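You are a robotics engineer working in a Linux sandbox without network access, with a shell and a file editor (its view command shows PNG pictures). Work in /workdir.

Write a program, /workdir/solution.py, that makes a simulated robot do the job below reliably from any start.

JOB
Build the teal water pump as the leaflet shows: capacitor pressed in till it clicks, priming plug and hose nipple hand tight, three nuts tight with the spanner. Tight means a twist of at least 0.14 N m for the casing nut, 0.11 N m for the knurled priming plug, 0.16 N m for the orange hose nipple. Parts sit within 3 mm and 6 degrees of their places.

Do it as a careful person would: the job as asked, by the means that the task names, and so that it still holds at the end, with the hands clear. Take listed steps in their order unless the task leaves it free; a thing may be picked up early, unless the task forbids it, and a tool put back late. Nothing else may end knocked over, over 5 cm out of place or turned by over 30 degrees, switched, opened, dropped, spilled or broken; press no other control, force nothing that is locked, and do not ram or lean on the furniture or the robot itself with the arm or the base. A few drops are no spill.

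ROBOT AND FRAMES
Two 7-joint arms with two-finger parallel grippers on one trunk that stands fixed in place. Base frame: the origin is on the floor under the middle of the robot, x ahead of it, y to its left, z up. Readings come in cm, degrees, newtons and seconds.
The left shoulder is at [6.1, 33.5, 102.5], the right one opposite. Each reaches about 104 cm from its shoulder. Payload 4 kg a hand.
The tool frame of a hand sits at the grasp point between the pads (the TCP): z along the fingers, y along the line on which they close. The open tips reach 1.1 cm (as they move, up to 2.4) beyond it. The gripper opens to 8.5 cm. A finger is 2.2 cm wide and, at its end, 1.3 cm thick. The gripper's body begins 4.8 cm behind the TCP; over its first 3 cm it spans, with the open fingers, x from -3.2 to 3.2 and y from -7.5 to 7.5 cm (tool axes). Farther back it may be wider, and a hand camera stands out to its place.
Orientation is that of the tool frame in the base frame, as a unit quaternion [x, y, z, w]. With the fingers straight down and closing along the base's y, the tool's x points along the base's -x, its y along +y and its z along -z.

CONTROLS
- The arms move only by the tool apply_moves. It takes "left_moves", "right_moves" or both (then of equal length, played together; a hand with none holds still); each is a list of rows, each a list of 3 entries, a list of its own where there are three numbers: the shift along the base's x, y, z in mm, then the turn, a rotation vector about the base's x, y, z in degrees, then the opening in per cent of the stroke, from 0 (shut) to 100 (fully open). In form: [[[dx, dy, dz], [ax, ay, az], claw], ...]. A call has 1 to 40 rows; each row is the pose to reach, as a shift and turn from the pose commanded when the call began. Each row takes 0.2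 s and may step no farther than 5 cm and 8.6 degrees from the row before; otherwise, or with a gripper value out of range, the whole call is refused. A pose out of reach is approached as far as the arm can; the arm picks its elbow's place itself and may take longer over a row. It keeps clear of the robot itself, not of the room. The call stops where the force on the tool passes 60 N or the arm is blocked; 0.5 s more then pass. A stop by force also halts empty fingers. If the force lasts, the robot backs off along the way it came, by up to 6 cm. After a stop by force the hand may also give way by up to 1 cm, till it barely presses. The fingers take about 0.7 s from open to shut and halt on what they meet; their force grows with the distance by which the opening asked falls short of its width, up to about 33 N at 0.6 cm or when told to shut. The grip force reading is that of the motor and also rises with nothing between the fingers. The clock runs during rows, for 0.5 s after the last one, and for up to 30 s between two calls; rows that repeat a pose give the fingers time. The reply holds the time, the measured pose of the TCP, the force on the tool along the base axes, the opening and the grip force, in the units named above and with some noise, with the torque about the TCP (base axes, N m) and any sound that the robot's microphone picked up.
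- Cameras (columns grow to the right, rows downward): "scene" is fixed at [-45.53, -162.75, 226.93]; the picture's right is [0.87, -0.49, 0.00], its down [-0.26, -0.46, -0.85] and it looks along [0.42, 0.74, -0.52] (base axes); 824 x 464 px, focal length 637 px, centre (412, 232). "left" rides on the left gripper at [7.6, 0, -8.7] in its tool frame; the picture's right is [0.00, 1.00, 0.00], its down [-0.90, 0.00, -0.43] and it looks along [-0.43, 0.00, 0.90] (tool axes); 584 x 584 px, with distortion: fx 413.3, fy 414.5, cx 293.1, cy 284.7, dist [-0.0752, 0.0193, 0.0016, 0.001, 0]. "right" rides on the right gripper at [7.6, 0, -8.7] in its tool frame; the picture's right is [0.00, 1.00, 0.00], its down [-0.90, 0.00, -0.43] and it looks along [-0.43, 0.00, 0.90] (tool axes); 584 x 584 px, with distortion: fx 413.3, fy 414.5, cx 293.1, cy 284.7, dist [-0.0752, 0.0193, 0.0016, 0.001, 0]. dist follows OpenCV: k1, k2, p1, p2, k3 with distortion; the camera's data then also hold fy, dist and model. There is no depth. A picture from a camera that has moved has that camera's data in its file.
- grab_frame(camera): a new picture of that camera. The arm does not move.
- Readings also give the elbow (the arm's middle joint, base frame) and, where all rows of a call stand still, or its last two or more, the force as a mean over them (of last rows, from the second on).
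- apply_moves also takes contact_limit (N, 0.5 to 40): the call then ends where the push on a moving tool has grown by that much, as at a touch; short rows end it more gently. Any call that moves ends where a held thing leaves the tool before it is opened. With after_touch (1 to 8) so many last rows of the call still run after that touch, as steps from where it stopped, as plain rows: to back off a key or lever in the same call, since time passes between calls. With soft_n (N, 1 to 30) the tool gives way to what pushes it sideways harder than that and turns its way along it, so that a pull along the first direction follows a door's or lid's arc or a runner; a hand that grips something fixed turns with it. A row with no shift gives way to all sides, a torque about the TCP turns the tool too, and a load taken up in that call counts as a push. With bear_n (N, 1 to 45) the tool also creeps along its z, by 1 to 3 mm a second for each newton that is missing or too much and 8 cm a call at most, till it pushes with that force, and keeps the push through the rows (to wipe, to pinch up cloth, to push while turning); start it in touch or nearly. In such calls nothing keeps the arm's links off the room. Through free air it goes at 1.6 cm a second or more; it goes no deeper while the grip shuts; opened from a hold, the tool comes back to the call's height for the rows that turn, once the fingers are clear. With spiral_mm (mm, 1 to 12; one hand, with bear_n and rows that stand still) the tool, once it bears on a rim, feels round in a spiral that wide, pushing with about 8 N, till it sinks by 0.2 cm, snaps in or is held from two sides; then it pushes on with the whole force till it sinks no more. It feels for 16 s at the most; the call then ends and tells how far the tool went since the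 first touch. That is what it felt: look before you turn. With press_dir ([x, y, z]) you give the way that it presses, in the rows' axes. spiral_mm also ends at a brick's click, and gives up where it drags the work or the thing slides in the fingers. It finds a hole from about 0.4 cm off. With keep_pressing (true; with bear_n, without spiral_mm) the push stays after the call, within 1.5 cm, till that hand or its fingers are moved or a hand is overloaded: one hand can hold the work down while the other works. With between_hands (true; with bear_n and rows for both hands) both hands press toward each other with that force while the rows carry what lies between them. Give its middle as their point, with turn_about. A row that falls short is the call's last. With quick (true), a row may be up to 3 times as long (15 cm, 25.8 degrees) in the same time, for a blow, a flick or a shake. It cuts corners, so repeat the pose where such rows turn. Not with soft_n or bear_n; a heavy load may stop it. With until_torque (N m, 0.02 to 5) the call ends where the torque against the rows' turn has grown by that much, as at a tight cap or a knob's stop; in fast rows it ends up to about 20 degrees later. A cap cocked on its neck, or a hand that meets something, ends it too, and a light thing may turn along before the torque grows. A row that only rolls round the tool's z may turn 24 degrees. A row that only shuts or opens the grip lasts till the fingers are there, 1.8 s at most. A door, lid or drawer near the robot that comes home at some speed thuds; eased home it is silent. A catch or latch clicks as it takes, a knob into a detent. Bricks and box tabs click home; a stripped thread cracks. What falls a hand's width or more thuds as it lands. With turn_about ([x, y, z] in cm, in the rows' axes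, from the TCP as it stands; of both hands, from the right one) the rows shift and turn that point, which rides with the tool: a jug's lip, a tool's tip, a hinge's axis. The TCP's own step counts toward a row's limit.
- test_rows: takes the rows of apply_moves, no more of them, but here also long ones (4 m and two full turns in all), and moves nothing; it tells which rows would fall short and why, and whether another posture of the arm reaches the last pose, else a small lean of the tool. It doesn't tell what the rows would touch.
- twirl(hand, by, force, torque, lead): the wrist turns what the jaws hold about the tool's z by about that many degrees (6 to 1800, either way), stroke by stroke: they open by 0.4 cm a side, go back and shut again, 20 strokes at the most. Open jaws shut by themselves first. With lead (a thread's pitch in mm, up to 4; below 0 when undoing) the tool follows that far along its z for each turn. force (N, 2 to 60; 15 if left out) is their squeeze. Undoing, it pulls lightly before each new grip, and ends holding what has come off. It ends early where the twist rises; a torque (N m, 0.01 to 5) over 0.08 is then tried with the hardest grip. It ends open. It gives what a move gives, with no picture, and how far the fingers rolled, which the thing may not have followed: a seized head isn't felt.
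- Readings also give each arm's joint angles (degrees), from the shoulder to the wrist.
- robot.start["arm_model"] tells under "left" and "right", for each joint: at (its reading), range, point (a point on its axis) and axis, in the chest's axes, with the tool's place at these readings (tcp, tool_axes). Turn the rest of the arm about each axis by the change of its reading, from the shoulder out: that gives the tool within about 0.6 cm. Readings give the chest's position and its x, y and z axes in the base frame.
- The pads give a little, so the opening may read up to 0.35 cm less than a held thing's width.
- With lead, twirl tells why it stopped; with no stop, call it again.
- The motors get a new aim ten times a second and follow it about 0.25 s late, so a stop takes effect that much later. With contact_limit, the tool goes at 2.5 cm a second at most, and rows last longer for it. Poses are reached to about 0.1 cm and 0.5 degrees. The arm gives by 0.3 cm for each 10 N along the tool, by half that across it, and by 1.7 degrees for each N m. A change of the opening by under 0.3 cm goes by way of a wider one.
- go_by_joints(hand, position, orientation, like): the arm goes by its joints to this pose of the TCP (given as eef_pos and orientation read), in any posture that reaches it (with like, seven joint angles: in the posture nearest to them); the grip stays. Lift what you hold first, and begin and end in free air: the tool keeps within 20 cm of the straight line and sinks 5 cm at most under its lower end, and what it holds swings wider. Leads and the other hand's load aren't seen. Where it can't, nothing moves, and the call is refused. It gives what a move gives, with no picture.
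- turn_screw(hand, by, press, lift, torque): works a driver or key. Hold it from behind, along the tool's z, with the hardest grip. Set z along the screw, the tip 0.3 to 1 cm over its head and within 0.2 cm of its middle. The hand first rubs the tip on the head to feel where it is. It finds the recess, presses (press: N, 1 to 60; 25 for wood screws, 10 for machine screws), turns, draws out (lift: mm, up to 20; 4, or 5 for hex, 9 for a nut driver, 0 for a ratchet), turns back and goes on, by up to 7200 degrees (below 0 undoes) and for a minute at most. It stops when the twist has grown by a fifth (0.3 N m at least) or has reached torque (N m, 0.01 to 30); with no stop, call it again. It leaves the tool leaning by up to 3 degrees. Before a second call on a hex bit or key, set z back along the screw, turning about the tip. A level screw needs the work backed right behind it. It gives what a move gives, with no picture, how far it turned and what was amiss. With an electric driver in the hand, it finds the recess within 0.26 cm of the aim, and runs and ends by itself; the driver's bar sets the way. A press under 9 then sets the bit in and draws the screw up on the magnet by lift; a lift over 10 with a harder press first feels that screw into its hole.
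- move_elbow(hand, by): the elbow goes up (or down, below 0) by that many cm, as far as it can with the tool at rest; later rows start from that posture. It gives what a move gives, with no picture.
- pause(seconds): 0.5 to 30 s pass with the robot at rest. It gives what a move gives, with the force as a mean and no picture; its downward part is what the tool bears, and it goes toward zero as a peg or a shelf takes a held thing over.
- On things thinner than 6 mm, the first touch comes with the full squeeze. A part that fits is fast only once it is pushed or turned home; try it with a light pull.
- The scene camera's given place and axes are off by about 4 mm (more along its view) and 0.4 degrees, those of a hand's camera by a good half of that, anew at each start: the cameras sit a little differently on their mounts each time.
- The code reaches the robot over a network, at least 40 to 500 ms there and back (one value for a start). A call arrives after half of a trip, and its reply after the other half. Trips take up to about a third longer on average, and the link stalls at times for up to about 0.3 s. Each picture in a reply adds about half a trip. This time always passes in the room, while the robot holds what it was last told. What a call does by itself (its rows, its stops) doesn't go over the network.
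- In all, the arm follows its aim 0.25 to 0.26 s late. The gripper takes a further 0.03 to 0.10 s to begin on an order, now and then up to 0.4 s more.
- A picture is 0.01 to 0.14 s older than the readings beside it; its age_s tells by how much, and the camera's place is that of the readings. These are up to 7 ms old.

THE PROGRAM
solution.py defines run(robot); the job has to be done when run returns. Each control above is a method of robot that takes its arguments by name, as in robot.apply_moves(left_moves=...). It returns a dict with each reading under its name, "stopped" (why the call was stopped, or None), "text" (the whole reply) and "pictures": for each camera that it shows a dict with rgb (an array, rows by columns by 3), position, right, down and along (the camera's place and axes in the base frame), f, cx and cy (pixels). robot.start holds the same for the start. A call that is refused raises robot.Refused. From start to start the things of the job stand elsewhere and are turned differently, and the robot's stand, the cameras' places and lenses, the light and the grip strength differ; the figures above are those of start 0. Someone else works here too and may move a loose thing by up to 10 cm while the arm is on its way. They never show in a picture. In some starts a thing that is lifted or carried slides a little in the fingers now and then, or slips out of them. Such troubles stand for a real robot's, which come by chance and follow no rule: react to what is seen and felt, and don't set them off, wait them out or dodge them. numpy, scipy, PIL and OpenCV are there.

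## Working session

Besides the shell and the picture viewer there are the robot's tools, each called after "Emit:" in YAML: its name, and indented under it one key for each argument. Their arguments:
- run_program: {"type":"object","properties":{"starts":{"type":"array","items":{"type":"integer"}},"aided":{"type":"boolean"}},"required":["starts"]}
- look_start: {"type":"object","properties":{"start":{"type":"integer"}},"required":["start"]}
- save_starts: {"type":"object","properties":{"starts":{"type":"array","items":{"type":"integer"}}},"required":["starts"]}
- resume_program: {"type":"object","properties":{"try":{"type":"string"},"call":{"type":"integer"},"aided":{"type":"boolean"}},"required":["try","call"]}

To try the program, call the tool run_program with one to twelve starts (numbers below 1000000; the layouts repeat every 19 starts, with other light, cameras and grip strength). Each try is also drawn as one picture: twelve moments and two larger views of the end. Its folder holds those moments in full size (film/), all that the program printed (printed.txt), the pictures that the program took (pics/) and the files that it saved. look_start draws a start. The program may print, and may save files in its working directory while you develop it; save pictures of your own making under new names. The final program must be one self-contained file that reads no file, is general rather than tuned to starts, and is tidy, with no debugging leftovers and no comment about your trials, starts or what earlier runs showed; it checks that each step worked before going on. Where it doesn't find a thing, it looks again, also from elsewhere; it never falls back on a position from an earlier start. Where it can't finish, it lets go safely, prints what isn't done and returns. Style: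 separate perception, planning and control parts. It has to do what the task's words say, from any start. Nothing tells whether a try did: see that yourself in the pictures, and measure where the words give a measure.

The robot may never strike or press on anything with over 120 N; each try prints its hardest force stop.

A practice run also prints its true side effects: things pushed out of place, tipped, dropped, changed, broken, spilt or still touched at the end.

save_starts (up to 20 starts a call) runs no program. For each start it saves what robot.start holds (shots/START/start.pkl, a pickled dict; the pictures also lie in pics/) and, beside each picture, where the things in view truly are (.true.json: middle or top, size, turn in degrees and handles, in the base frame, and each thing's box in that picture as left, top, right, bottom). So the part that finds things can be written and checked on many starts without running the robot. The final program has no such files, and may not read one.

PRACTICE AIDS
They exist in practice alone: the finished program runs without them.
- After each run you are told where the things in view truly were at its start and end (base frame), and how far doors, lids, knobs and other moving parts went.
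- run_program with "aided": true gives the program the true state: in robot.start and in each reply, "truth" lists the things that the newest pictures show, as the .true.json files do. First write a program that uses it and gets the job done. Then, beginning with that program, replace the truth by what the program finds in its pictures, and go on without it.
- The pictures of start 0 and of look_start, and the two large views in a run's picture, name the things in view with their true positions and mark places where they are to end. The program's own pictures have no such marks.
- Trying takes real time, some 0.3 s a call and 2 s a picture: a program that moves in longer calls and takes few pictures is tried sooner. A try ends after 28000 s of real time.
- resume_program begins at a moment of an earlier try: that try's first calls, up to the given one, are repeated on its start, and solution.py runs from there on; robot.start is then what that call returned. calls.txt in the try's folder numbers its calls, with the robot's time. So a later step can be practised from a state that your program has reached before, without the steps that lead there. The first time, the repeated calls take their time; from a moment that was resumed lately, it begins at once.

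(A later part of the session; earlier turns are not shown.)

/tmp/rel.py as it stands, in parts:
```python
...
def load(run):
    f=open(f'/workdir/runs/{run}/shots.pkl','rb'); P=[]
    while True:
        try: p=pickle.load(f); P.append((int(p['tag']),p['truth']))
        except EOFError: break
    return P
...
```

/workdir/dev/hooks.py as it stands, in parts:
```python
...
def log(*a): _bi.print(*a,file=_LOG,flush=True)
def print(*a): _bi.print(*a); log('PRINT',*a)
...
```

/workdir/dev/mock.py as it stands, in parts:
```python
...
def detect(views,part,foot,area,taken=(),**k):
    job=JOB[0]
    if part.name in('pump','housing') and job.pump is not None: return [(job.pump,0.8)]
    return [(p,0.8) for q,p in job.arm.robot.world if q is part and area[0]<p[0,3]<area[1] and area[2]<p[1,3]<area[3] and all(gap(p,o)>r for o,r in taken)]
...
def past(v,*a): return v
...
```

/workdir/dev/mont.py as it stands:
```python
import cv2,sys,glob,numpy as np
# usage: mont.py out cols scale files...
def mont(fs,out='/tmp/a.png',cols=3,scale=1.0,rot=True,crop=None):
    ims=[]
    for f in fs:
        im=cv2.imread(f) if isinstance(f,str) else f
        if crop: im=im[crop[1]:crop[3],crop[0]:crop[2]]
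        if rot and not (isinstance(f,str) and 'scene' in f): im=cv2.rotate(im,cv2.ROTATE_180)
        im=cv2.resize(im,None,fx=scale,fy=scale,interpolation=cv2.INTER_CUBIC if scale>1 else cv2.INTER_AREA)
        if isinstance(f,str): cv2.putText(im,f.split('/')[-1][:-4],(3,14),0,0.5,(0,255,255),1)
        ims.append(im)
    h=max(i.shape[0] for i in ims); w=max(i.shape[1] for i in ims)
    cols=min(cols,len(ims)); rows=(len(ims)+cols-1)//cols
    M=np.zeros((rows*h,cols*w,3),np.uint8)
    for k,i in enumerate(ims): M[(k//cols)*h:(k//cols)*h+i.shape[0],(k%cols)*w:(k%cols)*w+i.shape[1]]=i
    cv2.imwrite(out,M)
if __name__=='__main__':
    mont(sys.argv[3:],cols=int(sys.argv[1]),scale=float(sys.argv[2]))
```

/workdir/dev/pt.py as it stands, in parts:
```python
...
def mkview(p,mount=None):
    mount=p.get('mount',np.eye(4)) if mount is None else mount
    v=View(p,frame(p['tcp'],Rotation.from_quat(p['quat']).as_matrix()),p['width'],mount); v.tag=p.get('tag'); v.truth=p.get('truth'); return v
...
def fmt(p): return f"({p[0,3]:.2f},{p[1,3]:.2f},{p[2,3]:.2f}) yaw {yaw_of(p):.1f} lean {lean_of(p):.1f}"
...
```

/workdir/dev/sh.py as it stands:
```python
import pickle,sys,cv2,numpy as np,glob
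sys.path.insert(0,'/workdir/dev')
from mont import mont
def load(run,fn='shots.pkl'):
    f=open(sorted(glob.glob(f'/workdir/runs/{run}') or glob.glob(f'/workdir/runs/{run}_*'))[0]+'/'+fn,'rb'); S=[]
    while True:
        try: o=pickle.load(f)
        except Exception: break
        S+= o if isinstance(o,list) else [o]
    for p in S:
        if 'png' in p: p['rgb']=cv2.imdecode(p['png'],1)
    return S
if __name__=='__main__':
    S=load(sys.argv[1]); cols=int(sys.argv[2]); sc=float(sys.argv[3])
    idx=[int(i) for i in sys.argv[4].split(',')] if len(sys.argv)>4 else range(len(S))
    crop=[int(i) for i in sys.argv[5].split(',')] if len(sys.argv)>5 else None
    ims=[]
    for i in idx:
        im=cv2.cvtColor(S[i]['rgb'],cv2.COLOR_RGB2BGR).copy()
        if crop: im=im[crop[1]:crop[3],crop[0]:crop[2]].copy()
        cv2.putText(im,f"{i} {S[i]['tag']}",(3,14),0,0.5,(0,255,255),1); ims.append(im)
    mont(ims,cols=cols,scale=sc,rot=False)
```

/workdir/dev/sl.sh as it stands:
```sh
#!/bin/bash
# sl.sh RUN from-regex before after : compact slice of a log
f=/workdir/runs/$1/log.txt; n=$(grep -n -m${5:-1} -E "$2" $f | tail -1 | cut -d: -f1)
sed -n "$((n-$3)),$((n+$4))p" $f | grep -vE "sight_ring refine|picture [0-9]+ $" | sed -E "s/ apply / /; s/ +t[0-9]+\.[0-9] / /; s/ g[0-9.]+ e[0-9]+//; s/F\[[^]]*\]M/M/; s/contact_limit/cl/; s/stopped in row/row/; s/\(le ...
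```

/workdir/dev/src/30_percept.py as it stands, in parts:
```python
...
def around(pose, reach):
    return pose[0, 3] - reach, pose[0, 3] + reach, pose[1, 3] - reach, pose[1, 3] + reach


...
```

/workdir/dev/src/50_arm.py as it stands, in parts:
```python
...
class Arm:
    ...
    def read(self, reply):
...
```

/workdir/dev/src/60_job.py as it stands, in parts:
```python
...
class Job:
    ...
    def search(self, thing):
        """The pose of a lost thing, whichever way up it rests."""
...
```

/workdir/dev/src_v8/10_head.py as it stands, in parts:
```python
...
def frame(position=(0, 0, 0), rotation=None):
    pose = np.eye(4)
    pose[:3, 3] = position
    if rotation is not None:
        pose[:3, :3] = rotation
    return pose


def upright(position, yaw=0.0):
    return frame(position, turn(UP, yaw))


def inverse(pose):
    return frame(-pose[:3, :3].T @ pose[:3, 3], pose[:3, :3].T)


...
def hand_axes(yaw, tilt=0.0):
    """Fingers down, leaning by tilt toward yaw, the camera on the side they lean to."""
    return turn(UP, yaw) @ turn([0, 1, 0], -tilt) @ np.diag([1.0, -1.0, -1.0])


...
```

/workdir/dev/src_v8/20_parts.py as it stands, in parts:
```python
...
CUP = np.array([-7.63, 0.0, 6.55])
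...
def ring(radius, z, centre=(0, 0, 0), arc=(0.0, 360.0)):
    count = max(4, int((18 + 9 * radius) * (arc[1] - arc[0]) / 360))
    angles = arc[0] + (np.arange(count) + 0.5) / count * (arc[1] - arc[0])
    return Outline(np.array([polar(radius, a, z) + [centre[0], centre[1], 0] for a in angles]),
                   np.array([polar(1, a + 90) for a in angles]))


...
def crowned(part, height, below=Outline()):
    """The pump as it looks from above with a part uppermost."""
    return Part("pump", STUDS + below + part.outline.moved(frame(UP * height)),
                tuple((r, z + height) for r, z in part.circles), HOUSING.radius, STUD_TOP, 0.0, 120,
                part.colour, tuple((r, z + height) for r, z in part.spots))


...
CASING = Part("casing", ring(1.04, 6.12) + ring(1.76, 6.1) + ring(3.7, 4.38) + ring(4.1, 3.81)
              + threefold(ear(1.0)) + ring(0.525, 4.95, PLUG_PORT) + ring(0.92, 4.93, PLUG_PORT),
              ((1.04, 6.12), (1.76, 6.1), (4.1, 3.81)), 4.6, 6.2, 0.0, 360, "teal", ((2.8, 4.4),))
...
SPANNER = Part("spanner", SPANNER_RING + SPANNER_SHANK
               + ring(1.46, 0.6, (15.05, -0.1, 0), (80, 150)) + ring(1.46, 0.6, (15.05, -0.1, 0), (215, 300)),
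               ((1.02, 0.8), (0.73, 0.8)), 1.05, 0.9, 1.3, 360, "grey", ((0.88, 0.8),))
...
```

View /tmp/a.png

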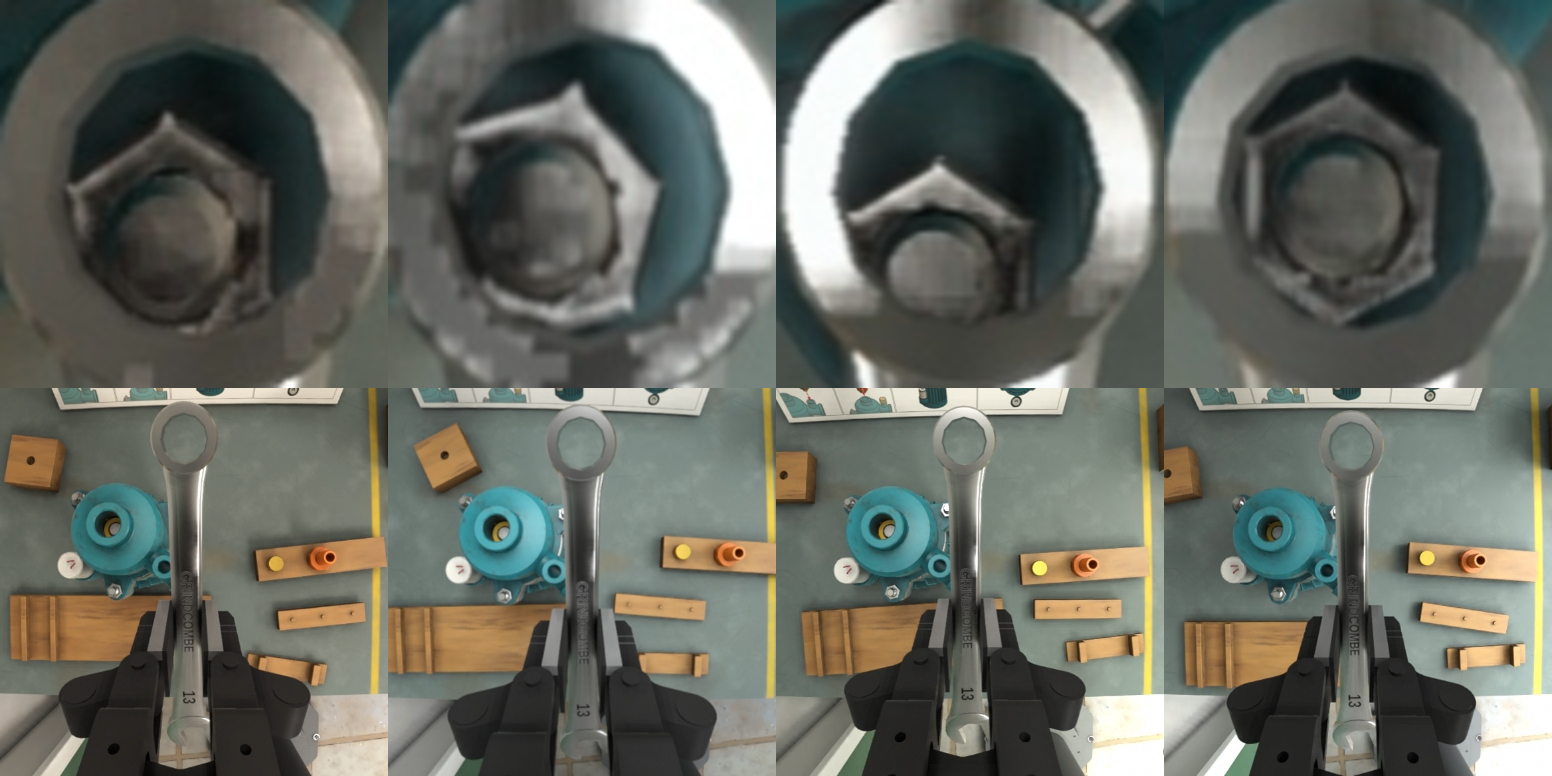

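```bash
cd /workdir && cat > /tmp/ring_data.py <<'E'
exec(open('dev/pt.py').read())
import re
D=[];F=[]
num=r'(-?[\d.]+)'
for s in range(100,112):
    L=open(f'runs/034_start{s}/log.txt').read().split('\n'); S=load(f'034_start{s}'); pic=None; step=0
    for i,l in enumerate(L):
        m=re.match(r'#\d+ picture (\d+)',l)
        if m: pic=int(m[1])
        m=re.match(r'STEP (\d+)',l)
        if m: step=int(m[1])
        if 'aim_ring sight_ring' in l:
            a=re.search(rf'\({num},{num},{num}\) y{num} l{num}',L[i-2]); b=re.search(rf'\({num},{num},{num}\) y{num} l{num} d\[ *{num} +{num} +{num} *\] dy{num} s{num}',L[i-1])
            sp=upright([float(a[k]) for k in (1,2,3)],float(a[4])); stud=np.array([float(b[k]) for k in (1,2,3)])-[float(b[k]) for k in (6,7,8)]
            p=dict(S[pic]); p.pop('rgb'); D.append((s,pic,p,sp,stud,l.strip()))
        if 'find_pump detect' in l and step>=8:
            p=dict(S[pic]); p.pop('rgb'); F.append((s,pic,p,step,l.strip(),L[i+1].strip()))
pickle.dump((D,F),open('/tmp/ring.pkl','wb')); print(len(D),len(F))
for f in F: print(f[0],f[1],f[3],f[2]['width'],f[4][16:110])
E
python3 /tmp/ring_data.py | awk '{print}' | head -150 | cut -c1-110 | awk 'NR==1 || $4<1.5 || $3>12' | head -70; grep -n "CAPACITOR_SEAT\|CASING_SEAT *=" -A1 dev/src/40_plan.py | head -12
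```

```text
295 204
100 59 9 1.33  pump (70.23,35.58,74.08) y55.5 l0.0 s0.43 | (64.27,32.21,74.08) y-59.0 l0.0 s0.04
100 63 10 1.29  pump (70.17,35.62,74.08) y54.9 l0.0 s0.45 | (66.50,31.21,74.08) y-2.3 l0.0 s0.06
100 67 11 1.28  pump (70.24,35.66,74.08) y54.6 l0.0 s0.43 | (66.69,31.00,74.08) y-8.8 l0.0 s0.08
100 88 16 1.38  pump (70.34,35.71,74.08) y5.1 l0.0 s0.39
100 90 16 2.03  pump (70.35,35.74,74.08) y52.2 l0.0 s0.36
100 91 16 5.49  pump (70.13,36.05,74.08) y53.8 l0.0 s0.39 | (65.01,40.12,74.08) y-25.2 l0.0 s0.05
100 139 18 2.12  pump (70.10,36.05,74.08) y53.6 l0.0 s0.44 | (66.75,31.54,74.08) y-6.2 l0.0 s0.11
100 144 19 3.3  pump (70.12,36.07,74.08) y53.6 l0.0 s0.43 | (66.83,31.53,74.08) y-5.8 l0.0 s0.12
101 68 9 1.3  pump (70.05,36.30,74.08) y55.7 l0.0 s0.50 | (64.32,36.65,74.08) y-2.7 l0.0 s0.10
101 72 10 1.28  pump (70.03,36.27,74.08) y55.3 l0.0 s0.49 | (66.86,31.64,74.08) y-4.7 l0.0 s0.10
101 76 11 1.29  pump (70.10,36.25,74.08) y54.7 l0.0 s0.47 | (64.32,36.63,74.08) y-2.9 l0.0 s0.10
101 102 16 1.37  pump (70.16,36.36,74.08) y-6.3 l0.0 s0.45
101 104 16 2.11  pump (70.12,36.39,74.08) y52.6 l0.0 s0.38
101 105 16 5.51  pump (70.13,36.39,74.08) y52.8 l0.0 s0.40 | (64.32,33.35,74.08) y41.6 l0.0 s0.05
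101 106 16 5.51  pump (70.13,36.39,74.08) y52.8 l0.0 s0.40 | (64.32,33.35,74.08) y41.6 l0.0 s0.05
101 107 16 5.58  pump (70.14,36.38,74.08) y52.5 l0.0 s0.40 | (64.31,33.34,74.08) y41.5 l0.0 s0.05
101 108 16 5.58  pump (70.14,36.38,74.08) y52.4 l0.0 s0.40 | (64.31,33.34,74.08) y41.7 l0.0 s0.05
101 109 16 5.46  pump (70.14,36.38,74.08) y52.8 l0.0 s0.40 | (64.33,33.37,74.08) y41.6 l0.0 s0.05
101 110 16 5.46  pump (70.14,36.39,74.08) y52.8 l0.0 s0.40 | (64.32,33.37,74.08) y41.6 l0.0 s0.05
101 111 16 5.42  pump (70.13,36.39,74.08) y52.7 l0.0 s0.41 | (64.34,33.34,74.08) y41.9 l0.0 s0.05
101 112 16 5.42  pump (70.12,36.40,74.08) y52.7 l0.0 s0.40 | (64.35,33.36,74.08) y41.7 l0.0 s0.05
101 113 16 5.53  pump (70.14,36.41,74.08) y52.3 l0.0 s0.40 | (64.33,33.35,74.08) y41.5 l0.0 s0.05
101 114 16 5.53  pump (70.14,36.41,74.08) y52.3 l0.0 s0.40 | (64.32,33.35,74.08) y41.4 l0.0 s0.06
101 115 16 5.54  pump (70.13,36.36,74.08) y52.8 l0.0 s0.40 | (64.32,33.34,74.08) y41.5 l0.0 s0.05
101 116 16 5.54  pump (70.13,36.37,74.08) y52.8 l0.0 s0.40 | (64.32,33.35,74.08) y41.5 l0.0 s0.05
101 117 16 5.55  pump (70.12,36.38,74.08) y52.8 l0.0 s0.41 | (67.88,41.51,74.08) y-7.0 l0.0 s0.16
101 118 16 5.55  pump (70.12,36.38,74.08) y52.8 l0.0 s0.41 | (67.88,41.52,74.08) y-7.1 l0.0 s0.16
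101 119 16 5.51  pump (70.14,36.39,74.08) y52.9 l0.0 s0.40 | (64.32,33.36,74.08) y41.4 l0.0 s0.05
101 120 16 5.51  pump (70.13,36.39,74.08) y52.9 l0.0 s0.40 | (64.32,33.36,74.08) y41.5 l0.0 s0.05
101 121 16 5.47  pump (70.14,36.38,74.08) y53.0 l0.0 s0.40 | (64.33,33.35,74.08) y41.6 l0.0 s0.05
101 122 16 5.47  pump (70.13,36.38,74.08) y52.9 l0.0 s0.39 | (64.34,33.34,74.08) y41.6 l0.0 s0.05
101 123 16 5.51  pump (70.14,36.39,74.08) y52.6 l0.0 s0.41 | (64.34,33.37,74.08) y41.7 l0.0 s0.05
101 124 16 5.51  pump (70.14,36.39,74.08) y52.6 l0.0 s0.41 | (64.34,33.36,74.08) y41.6 l0.0 s0.06
101 125 16 5.51  pump (70.15,36.39,74.08) y53.1 l0.0 s0.40 | (64.34,33.36,74.08) y41.8 l0.0 s0.05
101 126 16 5.51  pump (70.15,36.39,74.08) y53.1 l0.0 s0.40 | (64.34,33.34,74.08) y41.7 l0.0 s0.05
101 127 16 5.57  pump (70.14,36.38,74.08) y53.0 l0.0 s0.40 | (64.34,33.36,74.08) y41.6 l0.0 s0.05
101 128 16 5.57  pump (70.15,36.41,74.08) y52.1 l0.0 s0.40 | (64.34,33.38,74.08) y41.6 l0.0 s0.05
101 129 16 5.53  pump (70.15,36.40,74.08) y52.8 l0.0 s0.40 | (64.35,33.36,74.08) y41.6 l0.0 s0.05
101 130 16 5.53  pump (70.15,36.41,74.08) y52.8 l0.0 s0.40 | (64.35,33.37,74.08) y41.7 l0.0 s0.06
101 131 16 5.47  pump (70.16,36.38,74.08) y52.6 l0.0 s0.40 | (64.36,33.35,74.08) y41.7 l0.0 s0.06
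101 132 16 5.47  pump (70.16,36.38,74.08) y52.6 l0.0 s0.40 | (64.35,33.34,74.08) y41.6 l0.0 s0.06
101 133 16 5.46  pump (70.15,36.42,74.08) y52.4 l0.0 s0.39 | (64.36,33.39,74.08) y41.4 l0.0 s0.05
101 134 16 5.46  pump (70.14,36.42,74.08) y52.4 l0.0 s0.39 | (64.36,33.39,74.08) y41.4 l0.0 s0.05
101 135 16 5.48  pump (70.14,36.40,74.08) y52.7 l0.0 s0.40 | (64.36,33.38,74.08) y41.5 l0.0 s0.05
101 136 16 5.48  pump (70.15,36.40,74.08) y52.7 l0.0 s0.41 | (64.33,33.36,74.08) y41.3 l0.0 s0.05
101 137 16 5.47  pump (70.12,36.38,74.08) y52.9 l0.0 s0.40 | (64.35,33.34,74.08) y41.8 l0.0 s0.06
101 138 16 5.47  pump (70.12,36.38,74.08) y52.9 l0.0 s0.41 | (64.35,33.34,74.08) y41.8 l0.0 s0.06
101 139 16 5.5  pump (70.12,36.41,74.08) y52.8 l0.0 s0.40 | (64.30,33.40,74.08) y41.4 l0.0 s0.05
101 140 16 5.5  pump (70.13,36.42,74.08) y52.7 l0.0 s0.40 | (64.31,33.38,74.08) y41.5 l0.0 s0.05
101 141 16 5.56  pump (70.13,36.43,74.08) y52.8 l0.0 s0.39 | (64.31,33.38,74.08) y41.5 l0.0 s0.05
101 142 16 5.56  pump (70.13,36.43,74.08) y52.4 l0.0 s0.39 | (64.31,33.39,74.08) y41.5 l0.0 s0.05
101 143 16 5.47  pump (70.11,36.42,74.08) y52.6 l0.0 s0.39 | (64.32,33.41,74.08) y41.3 l0.0 s0.06
101 144 16 5.47  pump (70.12,36.42,74.08) y52.6 l0.0 s0.39 | (64.32,33.40,74.08) y41.4 l0.0 s0.05
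101 145 16 5.45  pump (70.18,36.39,74.08) y52.1 l0.0 s0.39 | (64.36,33.33,74.08) y-44.1 l0.0 s0.05
101 146 16 5.45  pump (70.15,36.37,74.08) y52.6 l0.0 s0.40 | (64.35,33.33,74.08) y41.7 l0.0 s0.05
101 147 16 5.48  pump (70.13,36.38,74.08) y52.7 l0.0 s0.39 | (64.30,33.34,74.08) y41.4 l0.0 s0.05
101 148 16 5.48  pump (70.13,36.38,74.08) y52.7 l0.0 s0.40 | (64.30,33.35,74.08) y41.4 l0.0 s0.05
101 149 16 5.47  pump (70.14,36.40,74.08) y52.8 l0.0 s0.40 | (64.32,33.37,74.08) y41.5 l0.0 s0.05
101 150 16 5.47  pump (70.15,36.40,74.08) y52.8 l0.0 s0.40 | (64.34,33.37,74.08) y41.2 l0.0 s0.05
101 151 16 5.53  pump (70.14,36.38,74.08) y52.8 l0.0 s0.39 | (64.33,33.38,74.08) y41.4 l0.0 s0.05
101 152 16 5.53  pump (70.15,36.38,74.08) y53.0 l0.0 s0.39 | (64.33,33.35,74.08) y41.4 l0.0 s0.05
101 153 16 5.56  pump (70.16,36.39,74.08) y52.8 l0.0 s0.39 | (64.36,33.36,74.08) y41.7 l0.0 s0.06
101 154 16 5.56  pump (70.15,36.39,74.08) y52.9 l0.0 s0.40 | (64.35,33.35,74.08) y41.6 l0.0 s0.06
101 155 16 5.46  pump (70.15,36.40,74.08) y52.7 l0.0 s0.40 | (64.35,33.39,74.08) y41.6 l0.0 s0.06
101 156 16 5.46  pump (70.14,36.40,74.08) y52.7 l0.0 s0.40 | (64.33,33.39,74.08) y41.6 l0.0 s0.05
101 157 16 5.58  pump (70.14,36.37,74.08) y53.2 l0.0 s0.40 | (64.32,33.36,74.08) y41.5 l0.0 s0.05
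101 158 16 5.58  pump (70.15,36.37,74.08) y53.3 l0.0 s0.40 | (64.33,33.36,74.08) y41.5 l0.0 s0.05
101 159 16 5.47  pump (70.13,36.38,74.08) y52.6 l0.0 s0.40 | (64.36,33.33,74.08) y41.9 l0.0 s0.05
101 160 16 5.47  pump (70.13,36.38,74.08) y52.8 l0.0 s0.40 | (64.36,33.34,74.08) y41.8 l0.0 s0.05
77:CAPACITOR_SEAT = Seat(CAPACITOR, Grip(3.0, 3.1, 25, 1.1), CUP * [1, 1, 0] + UP * 4.3, CUP[2],
78-                      proud=1.4, aside=0.7)
--
86:CASING_SEAT = Seat(CASING, Grip(3.5, 4.55, 22, 0.55), UP * 12.58, STUD_TOP + 0.15, 360, CLOSED)
87-PLUG_SEAT = Seat(PLUG, Grip(2.2, 1.05), PLUG_PORT + UP * 11.8, 17.55,
--
96:STACK_SEATS = (CAPACITOR_SEAT, ROTOR_SEAT, BEARING_SEAT, SHIELD_SEAT, GASKET_SEAT, SEAL_SEAT, IMPELLER_SEAT)
97-SEATS = (*STACK_SEATS, CASING_SEAT, *NUT_SEATS.values(), PLUG_SEAT, NIPPLE_SEAT)
```

```bash
cd /workdir && for s in 110 105; do echo "=== $s"; grep -nE "PRINT|STEP|study|choose_lift|choose_spot|choose_drag|TOPPLED|ROOM|thud|sound|left the" runs/034_start$s/log.txt | cut -c1-210 | sed -n 1,75p | grep -v "STEP [0-3] " ; done
```

```text
=== 110
167:STEP 4 fitting the end shield call 132 t279.2 real 607 cpu 66
182:#146 go_by   t309.6 -> [67.45,34.35,97.41] y1.5 l11.0 F[1.0,-1.8,0.4] T[0.2,0.06,0.02] w0.0 g26.7 e31 stopped (left hand): the held thing left the tool; the commanded pose is now the measured one
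183:PRINT fitting the end shield: it slipped out of the fingers
199:    search study end shield at [71.3 30.2 86.5] -> (73.77,29.86,85.79) y4.4 l166.8 axis b91 mid [73.76 30.16 84.53] s0.29
211:    search study end shield at [68.  34.3 74.1] -> (65.95,42.85,76.68) y-28.1 l179.6 axis b80 mid [65.95 42.86 75.39] s0.78
222:    turn_over choose_lift [67.17 40.1  77.84] yaw -148 tilt 14 w3.5 set 79 cost 4
223:    turn_over choose_spot (60.81,11.47,79.11) y0.0 l101.0
228:PRINT fitting the end shield: the hand met something on its way
238:    search study end shield at [71.3 30.2 86.5] -> (73.96,29.74,85.07) y4.4 l158.8 axis b92 mid [73.94 30.21 83.86] s0.27
250:    search study end shield at [66.  42.9 74.1] -> (65.94,42.87,76.65) y-28.1 l180.0 axis b91 mid [65.94 42.87 75.35] s0.82
261:    turn_over choose_lift [68.9  43.38 77.83] yaw 92 tilt 14 w3.5 set 79 cost 4
262:    turn_over choose_spot (60.81,5.53,79.11) y0.0 l101.0
289:    topple TOPPLED
304:    search study end shield at [58.6  8.6 74.1] -> (62.46,7.16,76.92) y6.7 l171.9 axis b-1 mid [62.64  7.16 75.63] s0.82
314:    turn_over choose_lift [62.36 10.16 78.09] yaw 6 tilt 6 w3.5 set 79 cost 4
315:    turn_over choose_spot (60.81,11.47,79.11) y0.0 l101.0
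344:    topple TOPPLED
359:    search study end shield at [58.6  8.4 74.1] -> (61.79,7.66,77.13) y10.6 l163.3 axis b26 mid [62.13  7.82 75.89] s0.83
369:    turn_over choose_lift [61.27 10.48 78.59] yaw 12 tilt 5 w3.5 set 79 cost 4
370:    turn_over choose_spot (60.81,11.47,79.11) y0.0 l101.0
392:#371 go_by   t969.6 -> [61.3,9.97,94.54] y9.3 l50.8 F[0.5,0.5,-0.1] T[0.0,-0.01,0.02] w4.95 g0.0 e28 heard: thud
399:    topple TOPPLED
414:    search study end shield at [58.6  8.5 74.1] -> (62.61,7.57,76.94) y36.1 l171.8 axis b-0 mid [62.79  7.57 75.65] s0.82
424:    turn_over choose_lift [61.05 10.22 77.9 ] yaw 35 tilt 9 w3.5 set 79 cost 4
425:    turn_over choose_spot (60.81,11.47,79.11) y0.0 l101.0
448:#430 go_by   t1128.2 -> [61.08,9.82,94.45] y9.1 l50.8 F[-0.2,-0.6,0.2] T[0.01,0.0,0.01] w4.99 g0.0 e27 heard: thud
454:    topple TOPPLED
469:    search study end shield at [58.6  8.6 74.1] -> (62.62,1.86,77.07) y-1.4 l166.0 axis b-2 mid [62.94  1.85 75.8 ] s0.82
479:    turn_over choose_lift [62.82  4.82 78.3 ] yaw -1 tilt 0 w3.5 set 79 cost 4
480:    turn_over choose_spot (60.81,11.47,79.11) y0.0 l101.0
504:#489 go_by   t1282.8 -> [61.27,10.03,94.51] y9.2 l50.6 F[-0.5,0.3,0.6] T[0.01,0.01,-0.03] w4.93 g0.0 e27 heard: thud
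510:    topple TOPPLED
525:    search study end shield at [58.6  8.6 74.1] -> (66.02,2.44,76.67) y-21.0 l180.0 axis b-111 mid [66.02  2.44 75.37] s0.78
535:    turn_over choose_lift [68.89  3.31 77.85] yaw 99 tilt 14 w3.5 set 79 cost 4
536:    turn_over choose_spot (60.81,5.53,79.11) y0.0 l101.0
565:    topple TOPPLED
580:    search study end shield at [58.5  8.4 74.1] -> (67.55,3.14,76.66) y37.0 l179.9 axis b70 mid [67.55  3.15 75.36] s0.79
590:    turn_over choose_lift [66.1   5.76 77.84] yaw 37 tilt 14 w3.5 set 79 cost 4
591:    turn_over choose_spot (60.81,11.47,79.11) y0.0 l101.0
619:    topple TOPPLED
621:PRINT fitting the end shield: it doesn't stay upright
635:    search study end shield at [58.6  8.7 74.1] -> (66.92,-0.77,73.57) y-15.8 l151.9 axis b98 mid [66.84 -0.17 72.42] s0.17
658:    search study end shield at [64.7 -2.3 74.1] -> (66.72,-1.27,76.69) y-20.0 l179.9 axis b103 mid [66.72 -1.27 75.39] s0.80
668:    turn_over choose_lift [69.58 -0.35 77.86] yaw 100 tilt 14 w3.5 set 79 cost 4
669:    turn_over choose_spot (60.81,5.53,79.11) y0.0 l101.0
700:    topple TOPPLED
703:PRINT Stopped (the end shield is not to be had). Not done: fitting the end shield; fitting the gasket; fitting the shaft seal; fitting the impeller; fitting the casing; running down nut 1; running down nut 
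707:PRINT rss 403 real 2866 calls 701 t 1845.4 cpu 576
=== 105
175:STEP 4 fitting the end shield call 140 t284.4 real 619 cpu 66
194:#157 apply [4] [97.1,-0.4,-14.8] r15.1 c0  t320.2 -> [71.61,30.13,96.36] y-0.1 l3.2 F[-0.1,-0.2,-1.1] T[-0.03,-0.01,-0.04] w0.0 g29.6 e30 stopped in row 4 (left hand): the held thing left the tool; the comm
195:PRINT fitting the end shield: it slipped out of the fingers
211:    search study end shield at [71.2 30.3 86.5] -> (74.19,30.22,85.85) y-4.7 l162.8 axis b170 mid [73.81 30.28 84.61] s0.27
237:    search study end shield at [59.9 32.2 74.1] -> (58.00,31.39,77.86) y27.3 l173.4 axis b172 mid [57.86 31.41 76.57] s0.79
249:    turn_over choose_lift [57.16 34.21 79.19] yaw 28 tilt 20 w3.5 set 79 cost 4
250:    turn_over choose_spot (71.31,44.47,79.11) y0.0 l101.0
276:#245 go_by   t554.6 -> [73.76,42.63,94.6] y1.1 l41.2 F[0.1,-0.6,-0.3] T[0.04,-0.04,0.06] w4.96 g0.0 e25 heard: thud
282:    topple TOPPLED
297:    search study end shield at [69.1 41.8 74.1] -> (74.08,42.41,76.77) y63.8 l135.1 axis b-178 mid [73.16 42.37 75.85] s0.07
320:    search study end shield at [80.9 47.8 74.1] -> (80.84,46.31,76.66) y-2.9 l179.9 axis b167 mid [80.84 46.31 75.36] s0.80
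330:    turn_over choose_lift [78.39 48.02 77.84] yaw -133 tilt 14 w3.5 set 79 cost 6
331:    turn_over choose_spot (74.31,46.03,79.12) y0.0 l101.0
343:PRINT fitting the end shield: the fingers did not close on it
358:    search study end shield at [80.8 46.3 74.1] -> (80.91,46.22,76.64) y-7.0 l179.8 axis b-132 mid [80.91 46.22 75.34] s0.80
368:    turn_over choose_lift [78.02 45.45 77.82] yaw 113 tilt 14 w3.5 set 79 cost 4
369:    turn_over choose_spot (72.81,48.97,79.11) y0.0 l101.0
382:PRINT fitting the end shield: the fingers did not close on it
397:    search study end shield at [80.9 46.2 74.1] -> (74.29,50.88,76.64) y-7.0 l179.7 axis b-143 mid [74.29 50.88 75.34] s0.77
407:    turn_over choose_lift [71.67 52.34 77.83] yaw -127 tilt 14 w3.5 set 79 cost 4
408:    turn_over choose_spot (73.95,51.46,79.11) y20.0 l101.0
419:#401 go_by   t958.0 -> [73.86,53.84,99.3] y-93.7 l17.8 F[0.3,-0.5,0.0] T[-0.03,0.01,-0.03] w0.01 g23.7 e38 heard: thud | stopped (left hand): the held thing left the tool; the commanded pose is now the meas
420:PRINT fitting the end shield: it slipped out of the fingers
433:    search study end shield at [77.4 53.6 74.1] -> (78.49,51.14,77.12) y-2.1 l163.9 axis b13 mid [78.84 51.23 75.88] s0.80
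443:    turn_over choose_lift [80.42 49.14 78.76] yaw -117 tilt 28 w3.5 set 79 cost 4
444:    turn_over choose_spot (71.31,47.47,79.11) y0.0 l101.0
465:#450 go_by   t1101.1 -> [71.72,44.84,94.54] y-8.7 l59.8 F[-1.1,-0.8,-0.4] T[0.03,-0.03,-0.01] w5.0 g0.1 e17 heard: thud
472:    topple TOPPLED
487:    search study end shield at [69.1 44.8 74.1] -> (78.09,49.59,76.66) y-20.2 l179.7 axis b-8 mid [78.1  49.58 75.36] s0.79
497:    turn_over choose_lift [79.66 47.04 77.85] yaw -140 tilt 14 w3.5 set 79 cost 4
498:    turn_over choose_spot (71.31,44.47,79.11) y0.0 l101.0
529:    topple TOPPLED
544:    search study end shield at [69.1 41.7 74.1] -> (78.72,45.51,77.21) y-55.6 l167.0 axis b-144 mid [78.48 45.33 75.94] s0.24
567:    search study end shield at [80.2 46.9 74.1] -> (79.27,45.53,76.69) y59.6 l179.9 axis b121 mid [79.26 45.53 75.39] s0.80
577:    turn_over choose_lift [78.87 48.5  77.87] yaw 180 tilt 14 w3.5 set 79 cost 4
578:    turn_over choose_spot (74.31,49.03,79.11) y0.0 l101.0
608:    topple TOPPLED
623:    search study end shield at [72.1 52.  74.1] -> (71.92,52.26,74.06) y56.5 l0.0 axis b0 mid [71.92 52.26 75.36] s0.82
646:#643 apply [5] [-5.2,-2.3,149.7] r0.0 c0  t1591.8 -> [71.46,51.96,96.57] y30.0 l0.2 F[1.0,-0.5,0.0] T[-0.01,-0.02,0.03] w0.0 g30.1 e38 stopped in row 5 (left hand): the held thing left the tool; the command
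647:PRINT fitting the end shield: it slipped out of the fingers
660:    search study end shield at [71.5 52.  74.1] -> (71.98,51.44,74.08) y55.8 l0.0 axis b0 mid [71.98 51.44 75.38] s0.82
712:STEP 5 fitting the gasket call 706 t1734.8 real 2684 cpu 497
719:PRINT fitting the gasket: it was not where it had been
734:    search study gasket at [58.2 51.3 74.1] -> (56.61,51.08,76.05) y0.0 l0.0 axis b0 mid [56.61 51.08 76.15] s0.83
753:#750 apply [3] [0.0,0.0,30.0] r0.0 c0  t1830.1 -> [53.3,48.94,79.74] y-54.9 l0.5 F[0.1,-0.3,1.8] T[0.01,0.01,0.03] w0.01 g30.0 e36 stopped in row 3 (left hand): the held thing left the tool; the commanded p
754:PRINT fitting the gasket: it slipped out of the fingers
769:    search study gasket at [56.6 51.3 74.1] -> (57.87,47.65,75.86) y-0.1 l10.9 axis b-96 mid [57.87 47.63 75.96] s0.85
789:PRINT fitting the gasket: the fingers did not close on it
798:PRINT fitting the gasket: it was not where it had been
813:    search study gasket at [57.9 47.6 74.1] -> (58.23,49.38,76.01) y-0.0 l0.0 axis b0 mid [58.23 49.38 76.11] s0.80
833:PRINT fitting the gasket: the fingers did not close on it
842:PRINT fitting the gasket: it was not where it had been
855:PRINT fitting the gasket: the fingers did not close on it
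869:PRINT fitting the gasket: the fingers did not close on it
883:PRINT fitting the gasket: the fingers did not close on it
898:PRINT fitting the gasket: the fingers did not close on it
911:PRINT fitting the gasket: the fingers did not close on it
946:STEP 6 fitting the shaft seal call 932 t2179.0 real 3139 cpu 521
983:STEP 7 fitting the impeller call 961 t2227.8 real 3199 cpu 524
995:PRINT fitting the impeller: it was not where it had been
1017:    search study impeller at [55.1 29.3 74.1] -> (52.23,29.60,75.09) y-21.0 l0.0 axis b0 mid [52.23 29.6  75.84] s0.57
1076:STEP 8 fitting the casing call 1052 t2398.8 real 3389 cpu 541
1144:STEP 9 running down nut 1 call 1110 t2519.5 real 3569 cpu 553
1209:STEP 10 running down nut 2 call 1159 t2693.8 real 3954 cpu 558
1278:STEP 11 running down nut 3 call 1213 t2878.7 real 4419 cpu 563
1348:STEP 12 turning the nuts finger tight call 1268 t3044.5 real 4808 cpu 566
1538:STEP 13 tightening nut 1 call 1409 t3278.7 real 5197 cpu 568
1737:STEP 14 tightening nut 2 call 1518 t3442.1 real 5581 cpu 572
1937:STEP 15 tightening nut 3 call 1621 t3595.0 real 5949 cpu 576
2071:STEP 16 going over the nuts again call 1690 t3692.8 real 6171 cpu 580
2252:STEP 17 putting the spanner back call 1783 t3834.8 real 6430 cpu 583
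```

```bash
cd /workdir && cp -r dev/src dev/src_v9 && cat > /tmp/t1.py <<'E'
exec(open('dev/pt.py').read())
import re
D,F=pickle.load(open('/tmp/ring.pkl','rb'))
def V_(p):
    p=dict(p); p['rgb']=cv2.imdecode(p['png'],1); return mkview(p)
NEW=replace(crowned(CASING,12.58,ring(1.48,10.0,CUP)),period=360)
last={}
for s,pic,p,step,l,l2 in F:
    if s in (101,109) and step==16 and pic>(106 if s==101 else 94): continue
    v=V_(p); m=re.search(r'\((-?[\d.]+),(-?[\d.]+),(-?[\d.]+)\) y(-?[\d.]+) l0.0 s([\d.]+)',l)
    if not m: print(s,pic,l); continue
    c=upright([float(m[k]) for k in (1,2,3)],0)
    if abs(p['width']-1.37)<0.04 and step>12:
        held=inverse(frame([0,0,0],hand_axes(0)))@upright([7.55,0,-2.05],180)
        v=past(v,SPANNER,held)
    f=detect([v],NEW,c[2,3],around(c,13),count=3)
    print(s,pic,step,p['width'],'old',m[4],m[5],'new',fmt(f[0][0]),round(f[0][1],2))
E
python3 /tmp/t1.py > /tmp/t1.out 2>&1 &
W=230 dev/sl.sh 034_start110 "choose_spot" 2 32 2; W=230 dev/sl.sh 034_start110 "choose_spot" 2 32 4
```

```text
    turn_over choose_lift [68.9  43.38 77.83] yaw 92 tilt 14 w3.5 set 79 cost 4
    turn_over choose_spot (60.81,5.53,79.11) y0.0 l101.0
#236 [2] [0.0,0.0,0.0] r0.0 c58 -> [49.0,13.91,94.94] y-0.2 l25.1 M[0.02,0.06,0.56] T[-0.01,0.0,0.01] w4.91 
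#237 [3] [-0.5,-0.9,87.0] r0.2 c58 -> [48.88,14.0,103.74] y-0.2 l25.1 F[0.0,0.7,0.2] T[0.0,0.01,-0.01] w4.91 
#238 go_by -> [68.91,43.4,103.68] y91.7 l13.8 F[-0.5,-0.1,0.1] T[-0.02,0.01,0.01] w4.91 
#239 [40] [0.0,0.0,-218.5] r0.0 c58 {'cl': 12} -> [68.93,43.32,81.68] y91.7 l13.8 F[0.0,0.4,-0.3] T[0.03,0.0,-0.03] w4.91 
#240 [4] [0.0,0.0,-15.0] r0.0 c58 -> [68.85,43.41,80.3] y91.7 l13.8 M[0.03,0.07,-0.38] T[-0.02,0.0,0.01] w4.91 
#241 [10] [0.0,0.0,-25.0] r0.0 c58 {'cl': 5} -> [68.9,43.38,77.82] y91.7 l13.8 F[0.5,-0.1,-0.5] T[-0.04,0.01,0.0] w4.91 
#242 [4] [0.0,0.0,0.0] r0.0 c58 -> [68.91,43.39,77.85] y91.7 l13.8 M[-0.08,-0.06,-0.13] T[-0.02,0.04,0.0] w4.91 
#243 [2] [0.0,0.0,0.0] r0.0 c0 -> [68.89,43.4,77.87] y91.7 l13.9 M[-0.54,0.03,0.27] T[-0.02,-0.02,-0.05] w3.47 
#244 [3] [0.0,0.0,30.0] r0.0 c0 -> [68.87,43.46,80.85] y91.6 l13.7 F[-1.5,-0.2,-2.7] T[0.02,-0.23,0.06] w3.01 
#245 [8] [-0.3,0.8,228.5] r0.5 c0 -> [68.88,43.46,103.73] y91.8 l13.8 F[0.1,0.3,-2.8] T[-0.01,-0.06,-0.01] w3.01 
#246 go_by -> [64.79,24.4,103.71] y64.9 l47.9 F[0.1,-0.3,-3.1] T[-0.07,0.03,0.01] w3.01 
#247 go_by -> [62.73,14.95,103.63] y51.8 l60.9 F[-0.1,0.1,-3.7] T[-0.09,0.08,0.01] w3.01 
#248 go_by -> [60.81,5.5,103.66] y0.8 l78.9 F[0.6,0.6,-1.4] T[-0.07,0.12,0.01] w3.01 
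#249 [40] [0.0,0.0,-205.8] r0.0 c0 {'cl': 12} -> [60.74,5.58,83.07] y-0.5 l78.9 F[-0.4,-0.3,-3.4] T[-0.07,0.09,-0.02] w3.01 
#250 [5] [0.0,0.0,-28.0] r0.0 c0 -> [60.82,5.54,80.28] y-0.5 l79.0 M[0.22,0.0,-3.22] T[-0.09,0.1,0.02] w3.01 
#251 [25] [-0.0,-0.0,-20.0] r0.0 c0 {'cl': 3} -> [60.79,5.57,78.33] y-0.5 l79.0 F[0.5,-0.7,-2.2] T[-0.08,0.05,0.0] w3.01 
#252 [2] [0.0,0.0,0.0] r0.0 c58 -> [60.79,5.57,78.34] y-0.5 l79.0 M[-0.1,-0.15,-0.48] T[-0.03,0.0,-0.01] w4.92 
#253 [12] [-34.4,0.0,6.7] r0.0 c58 -> [57.39,5.57,78.9] y-0.5 l79.0 F[1.3,-0.7,-0.6] T[-0.01,0.0,-0.01] w4.92 g0.0 e-0 
#254 [6] [0.2,0.4,156.1] r0.1 c58 -> [57.43,5.57,94.64] y-0.5 l78.9 F[-0.2,0.5,0.5] T[0.0,0.04,0.02] w4.92 
#255 go_by -> [61.28,7.05,94.64] y8.6 l52.1 F[1.3,0.3,0.0] T[0.01,0.01,0.02] w4.92 
#256 go_by -> [63.25,7.75,94.63] y1.5 l39.3 F[0.5,-0.1,0.3] T[-0.02,0.01,-0.01] w4.92 
#257 go_by -> [65.15,8.53,94.55] y-0.5 l30.0 F[0.4,0.0,0.4] T[0.03,0.0,0.03] w4.92 
#258 [15] [0.0,0.0,-71.7] r0.0 c58 {'cl': 12} -> [65.13,8.58,87.27] y-0.5 l30.0 F[-0.6,-0.6,-0.7] T[0.01,0.02,-0.01] w4.92 
#259 [2] [0.0,0.0,0.0] r0.0 c0 -> [65.13,8.59,87.25] y-0.5 l30.0 M[-0.14,0.08,0.14] T[0.0,0.0,0.03] w0.0 
#260 [6] [0.0,0.0,-30.0] r0.0 c0 {'cl': 5} -> [65.14,8.55,84.35] y-0.5 l30.0 F[-0.4,-0.1,0.6] T[0.0,-0.01,0.03] w0.0 
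#261 [14] [-55.0,0.4,10.0] r0.0 c0 {'cl': 8} -> [59.61,8.58,85.31] y-0.5 l30.0 F[0.6,-0.4,0.1] T[0.0,0.01,0.02] w0.0 
    topple TOPPLED
#262 [8] [0.0,0.0,40.0] r0.0 c0 -> [59.77,8.53,89.42] y-0.5 l30.0 F[-1.0,0.9,0.8] T[-0.01,0.0,-0.03] w0.0 
#263 [2] [0.0,0.0,0.0] r0.0 c100 -> [59.75,8.54,89.4] y-0.5 l30.0 M[0.12,0.11,-0.08] T[0.03,0.01,0.04] w8.53 
#264 [2] [1.3,-0.2,51.7] r0.3 c100 -> [59.75,8.6,94.53] y-0.5 l29.9 F[-0.6,0.3,-0.2] T[-0.03,-0.01,-0.01] w8.53 
#265 go_by -> [54.86,7.73,94.64] y0.2 l25.5 F[0.4,-0.1,0.0] T[0.0,0.03,0.02] w8.53 
#266 [18] [0.0,0.0,-85.4] r0.0 c100 {'cl': 12} -> [54.92,7.78,86.02] y0.2 l25.4 F[0.5,-0.2,0.5] T[-0.04,0.02,-0.02] w8.53 

    turn_over choose_lift [61.27 10.48 78.59] yaw 12 tilt 5 w3.5 set 79 cost 4
    turn_over choose_spot (60.81,11.47,79.11) y0.0 l101.0
#350 [2] [0.0,0.0,0.0] r0.0 c58 -> [49.08,13.99,95.02] y0.2 l25.0 M[-0.07,0.03,-0.12] T[-0.04,0.0,-0.02] w4.91 
#351 [2] [0.3,-0.1,47.0] r0.4 c58 -> [48.97,13.94,99.87] y0.2 l25.0 F[0.0,0.3,-0.7] T[0.03,0.01,0.02] w4.91 
#352 go_by -> [61.28,10.54,99.66] y11.6 l4.7 F[0.6,1.1,-0.1] T[0.01,0.01,0.01] w4.91 
#353 [35] [0.0,0.0,-171.0] r0.0 c58 {'cl': 12} -> [61.29,10.41,82.57] y11.5 l4.8 F[-0.4,0.2,-0.2] T[0.0,0.03,0.0] w4.91 
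#354 [4] [0.0,0.0,-15.0] r0.0 c58 -> [61.33,10.37,81.08] y11.5 l4.8 M[0.16,0.09,-0.14] T[0.0,0.02,0.03] w4.91 
#355 [4] [-0.4,0.7,0.0] r0.0 c58 -> [61.28,10.5,81.1] y11.5 l4.7 M[-0.04,0.02,0.0] T[-0.05,0.02,0.0] w4.91 
#356 [11] [0.4,-0.7,-25.0] r0.0 c58 {'cl': 5} -> [61.21,10.46,78.6] y11.5 l4.8 F[0.5,-0.5,0.9] T[0.02,-0.01,-0.01] w4.91 
#357 [4] [0.0,0.0,0.0] r0.0 c58 -> [61.22,10.46,78.64] y11.5 l4.8 M[0.07,0.02,0.19] T[-0.01,-0.01,0.02] w4.91 
#358 [4] [0.3,0.1,-0.3] r0.0 c58 -> [61.22,10.46,78.63] y11.5 l4.8 M[-0.01,0.18,-0.13] T[0.01,-0.02,-0.01] w4.91 
#359 [2] [0.0,0.0,0.0] r0.0 c0 -> [61.25,10.46,78.56] y11.6 l4.8 M[-0.07,0.16,0.4] T[-0.02,-0.02,0.04] w3.47 
#360 [3] [0.0,0.0,30.0] r0.0 c0 -> [61.28,10.58,81.54] y11.6 l4.8 F[-0.9,-0.1,-3.2] T[0.05,0.01,0.01] w3.47 
#361 [7] [-0.2,0.8,181.3] r0.2 c0 -> [61.07,10.61,99.69] y11.6 l4.9 F[0.1,0.1,-3.5] T[0.07,0.05,0.04] w3.47 
#362 go_by -> [60.92,11.05,99.67] y7.9 l39.6 F[-0.8,-0.2,-2.7] T[0.09,0.06,0.01] w3.47 
#363 go_by -> [60.91,11.32,99.57] y16.1 l55.7 F[-0.4,0.0,-3.1] T[0.12,0.03,0.02] w3.47 
#364 go_by -> [60.82,11.47,99.63] y0.4 l79.1 F[-0.7,0.8,-1.9] T[0.1,0.1,-0.04] w3.47 
#365 [34] [0.0,0.0,-165.8] r0.0 c0 {'cl': 12} -> [60.78,11.45,83.0] y0.0 l78.9 F[0.8,-0.2,-2.8] T[0.08,0.06,-0.02] w3.47 
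#366 [5] [0.0,0.0,-28.0] r0.0 c0 -> [60.85,11.53,80.28] y0.0 l78.9 M[-0.2,-0.06,-3.29] T[0.08,0.04,-0.01] w3.47 
#367 [25] [-0.0,-0.0,-20.0] r0.0 c0 {'cl': 3} -> [60.83,11.43,79.36] y-0.4 l78.9 F[-0.5,-0.6,0.1] T[0.16,0.11,0.02] w3.47 row 16 : the force on the tool changed by as much as was asked; CMD=LINE,as far along as the tool got
#368 [2] [0.0,0.0,0.0] r0.0 c58 -> [60.83,11.42,79.37] y-0.8 l78.7 M[0.08,-0.27,0.62] T[0.04,0.1,-0.01] w4.97 
#369 [12] [-34.3,-0.0,6.8] r0.0 c58 -> [57.34,11.41,79.97] y-1.6 l78.7 F[-0.1,-0.8,-2.2] T[0.1,0.04,0.02] w4.93 
#370 [5] [-0.3,-0.6,145.4] r0.4 c58 -> [57.45,11.47,94.45] y-2.5 l78.6 F[0.9,0.5,-2.9] T[0.09,0.1,0.0] w4.93 
#371 go_by -> [61.3,9.97,94.54] y9.3 l50.8 F[0.5,0.5,-0.1] T[0.0,-0.01,0.02] w4.95 heard: thud
#372 go_by -> [63.23,9.17,94.55] y1.8 l38.3 F[-0.3,-0.1,-0.2] T[-0.02,-0.04,0.02] w4.95 
#373 go_by -> [65.08,8.43,94.57] y-0.7 l30.1 F[0.3,-0.5,0.1] T[-0.01,0.0,-0.02] w4.91 
#374 [13] [0.0,0.0,-60.9] r0.0 c58 {'cl': 12} -> [65.04,8.46,88.41] y-0.7 l30.1 F[-0.3,0.1,-0.4] T[0.0,-0.02,0.01] w4.91 
#375 [2] [0.0,0.0,0.0] r0.0 c0 -> [65.04,8.46,88.44] y-0.7 l30.1 M[0.16,0.42,0.17] T[0.0,-0.02,-0.02] w0.02 
#376 [6] [0.0,0.0,-30.0] r0.0 c0 {'cl': 5} -> [65.09,8.41,85.37] y-0.7 l30.1 F[-0.1,-0.4,-0.5] T[-0.02,0.01,-0.01] w0.02 
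#377 [14] [-55.0,0.8,10.0] r0.0 c0 {'cl': 8} -> [59.51,8.55,86.46] y-0.7 l30.1 F[0.4,-0.5,0.5] T[-0.01,0.0,0.01] w0.02 
    topple TOPPLED
#378 [8] [0.0,0.0,40.0] r0.0 c0 -> [59.53,8.49,90.48] y-0.7 l30.1 F[-0.5,-0.1,-0.1] T[0.02,-0.05,-0.02] w0.02 
#379 [2] [0.0,0.0,0.0] r0.0 c100 -> [59.53,8.48,90.46] y-0.7 l30.1 M[0.0,0.19,0.0] T[-0.01,0.03,0.0] w8.5 
#380 [2] [-0.6,-0.5,40.9] r0.2 c100 -> [59.43,8.54,94.66] y-0.7 l30.1 F[0.6,-0.5,-0.5] T[0.02,0.04,0.02] w8.5 
```

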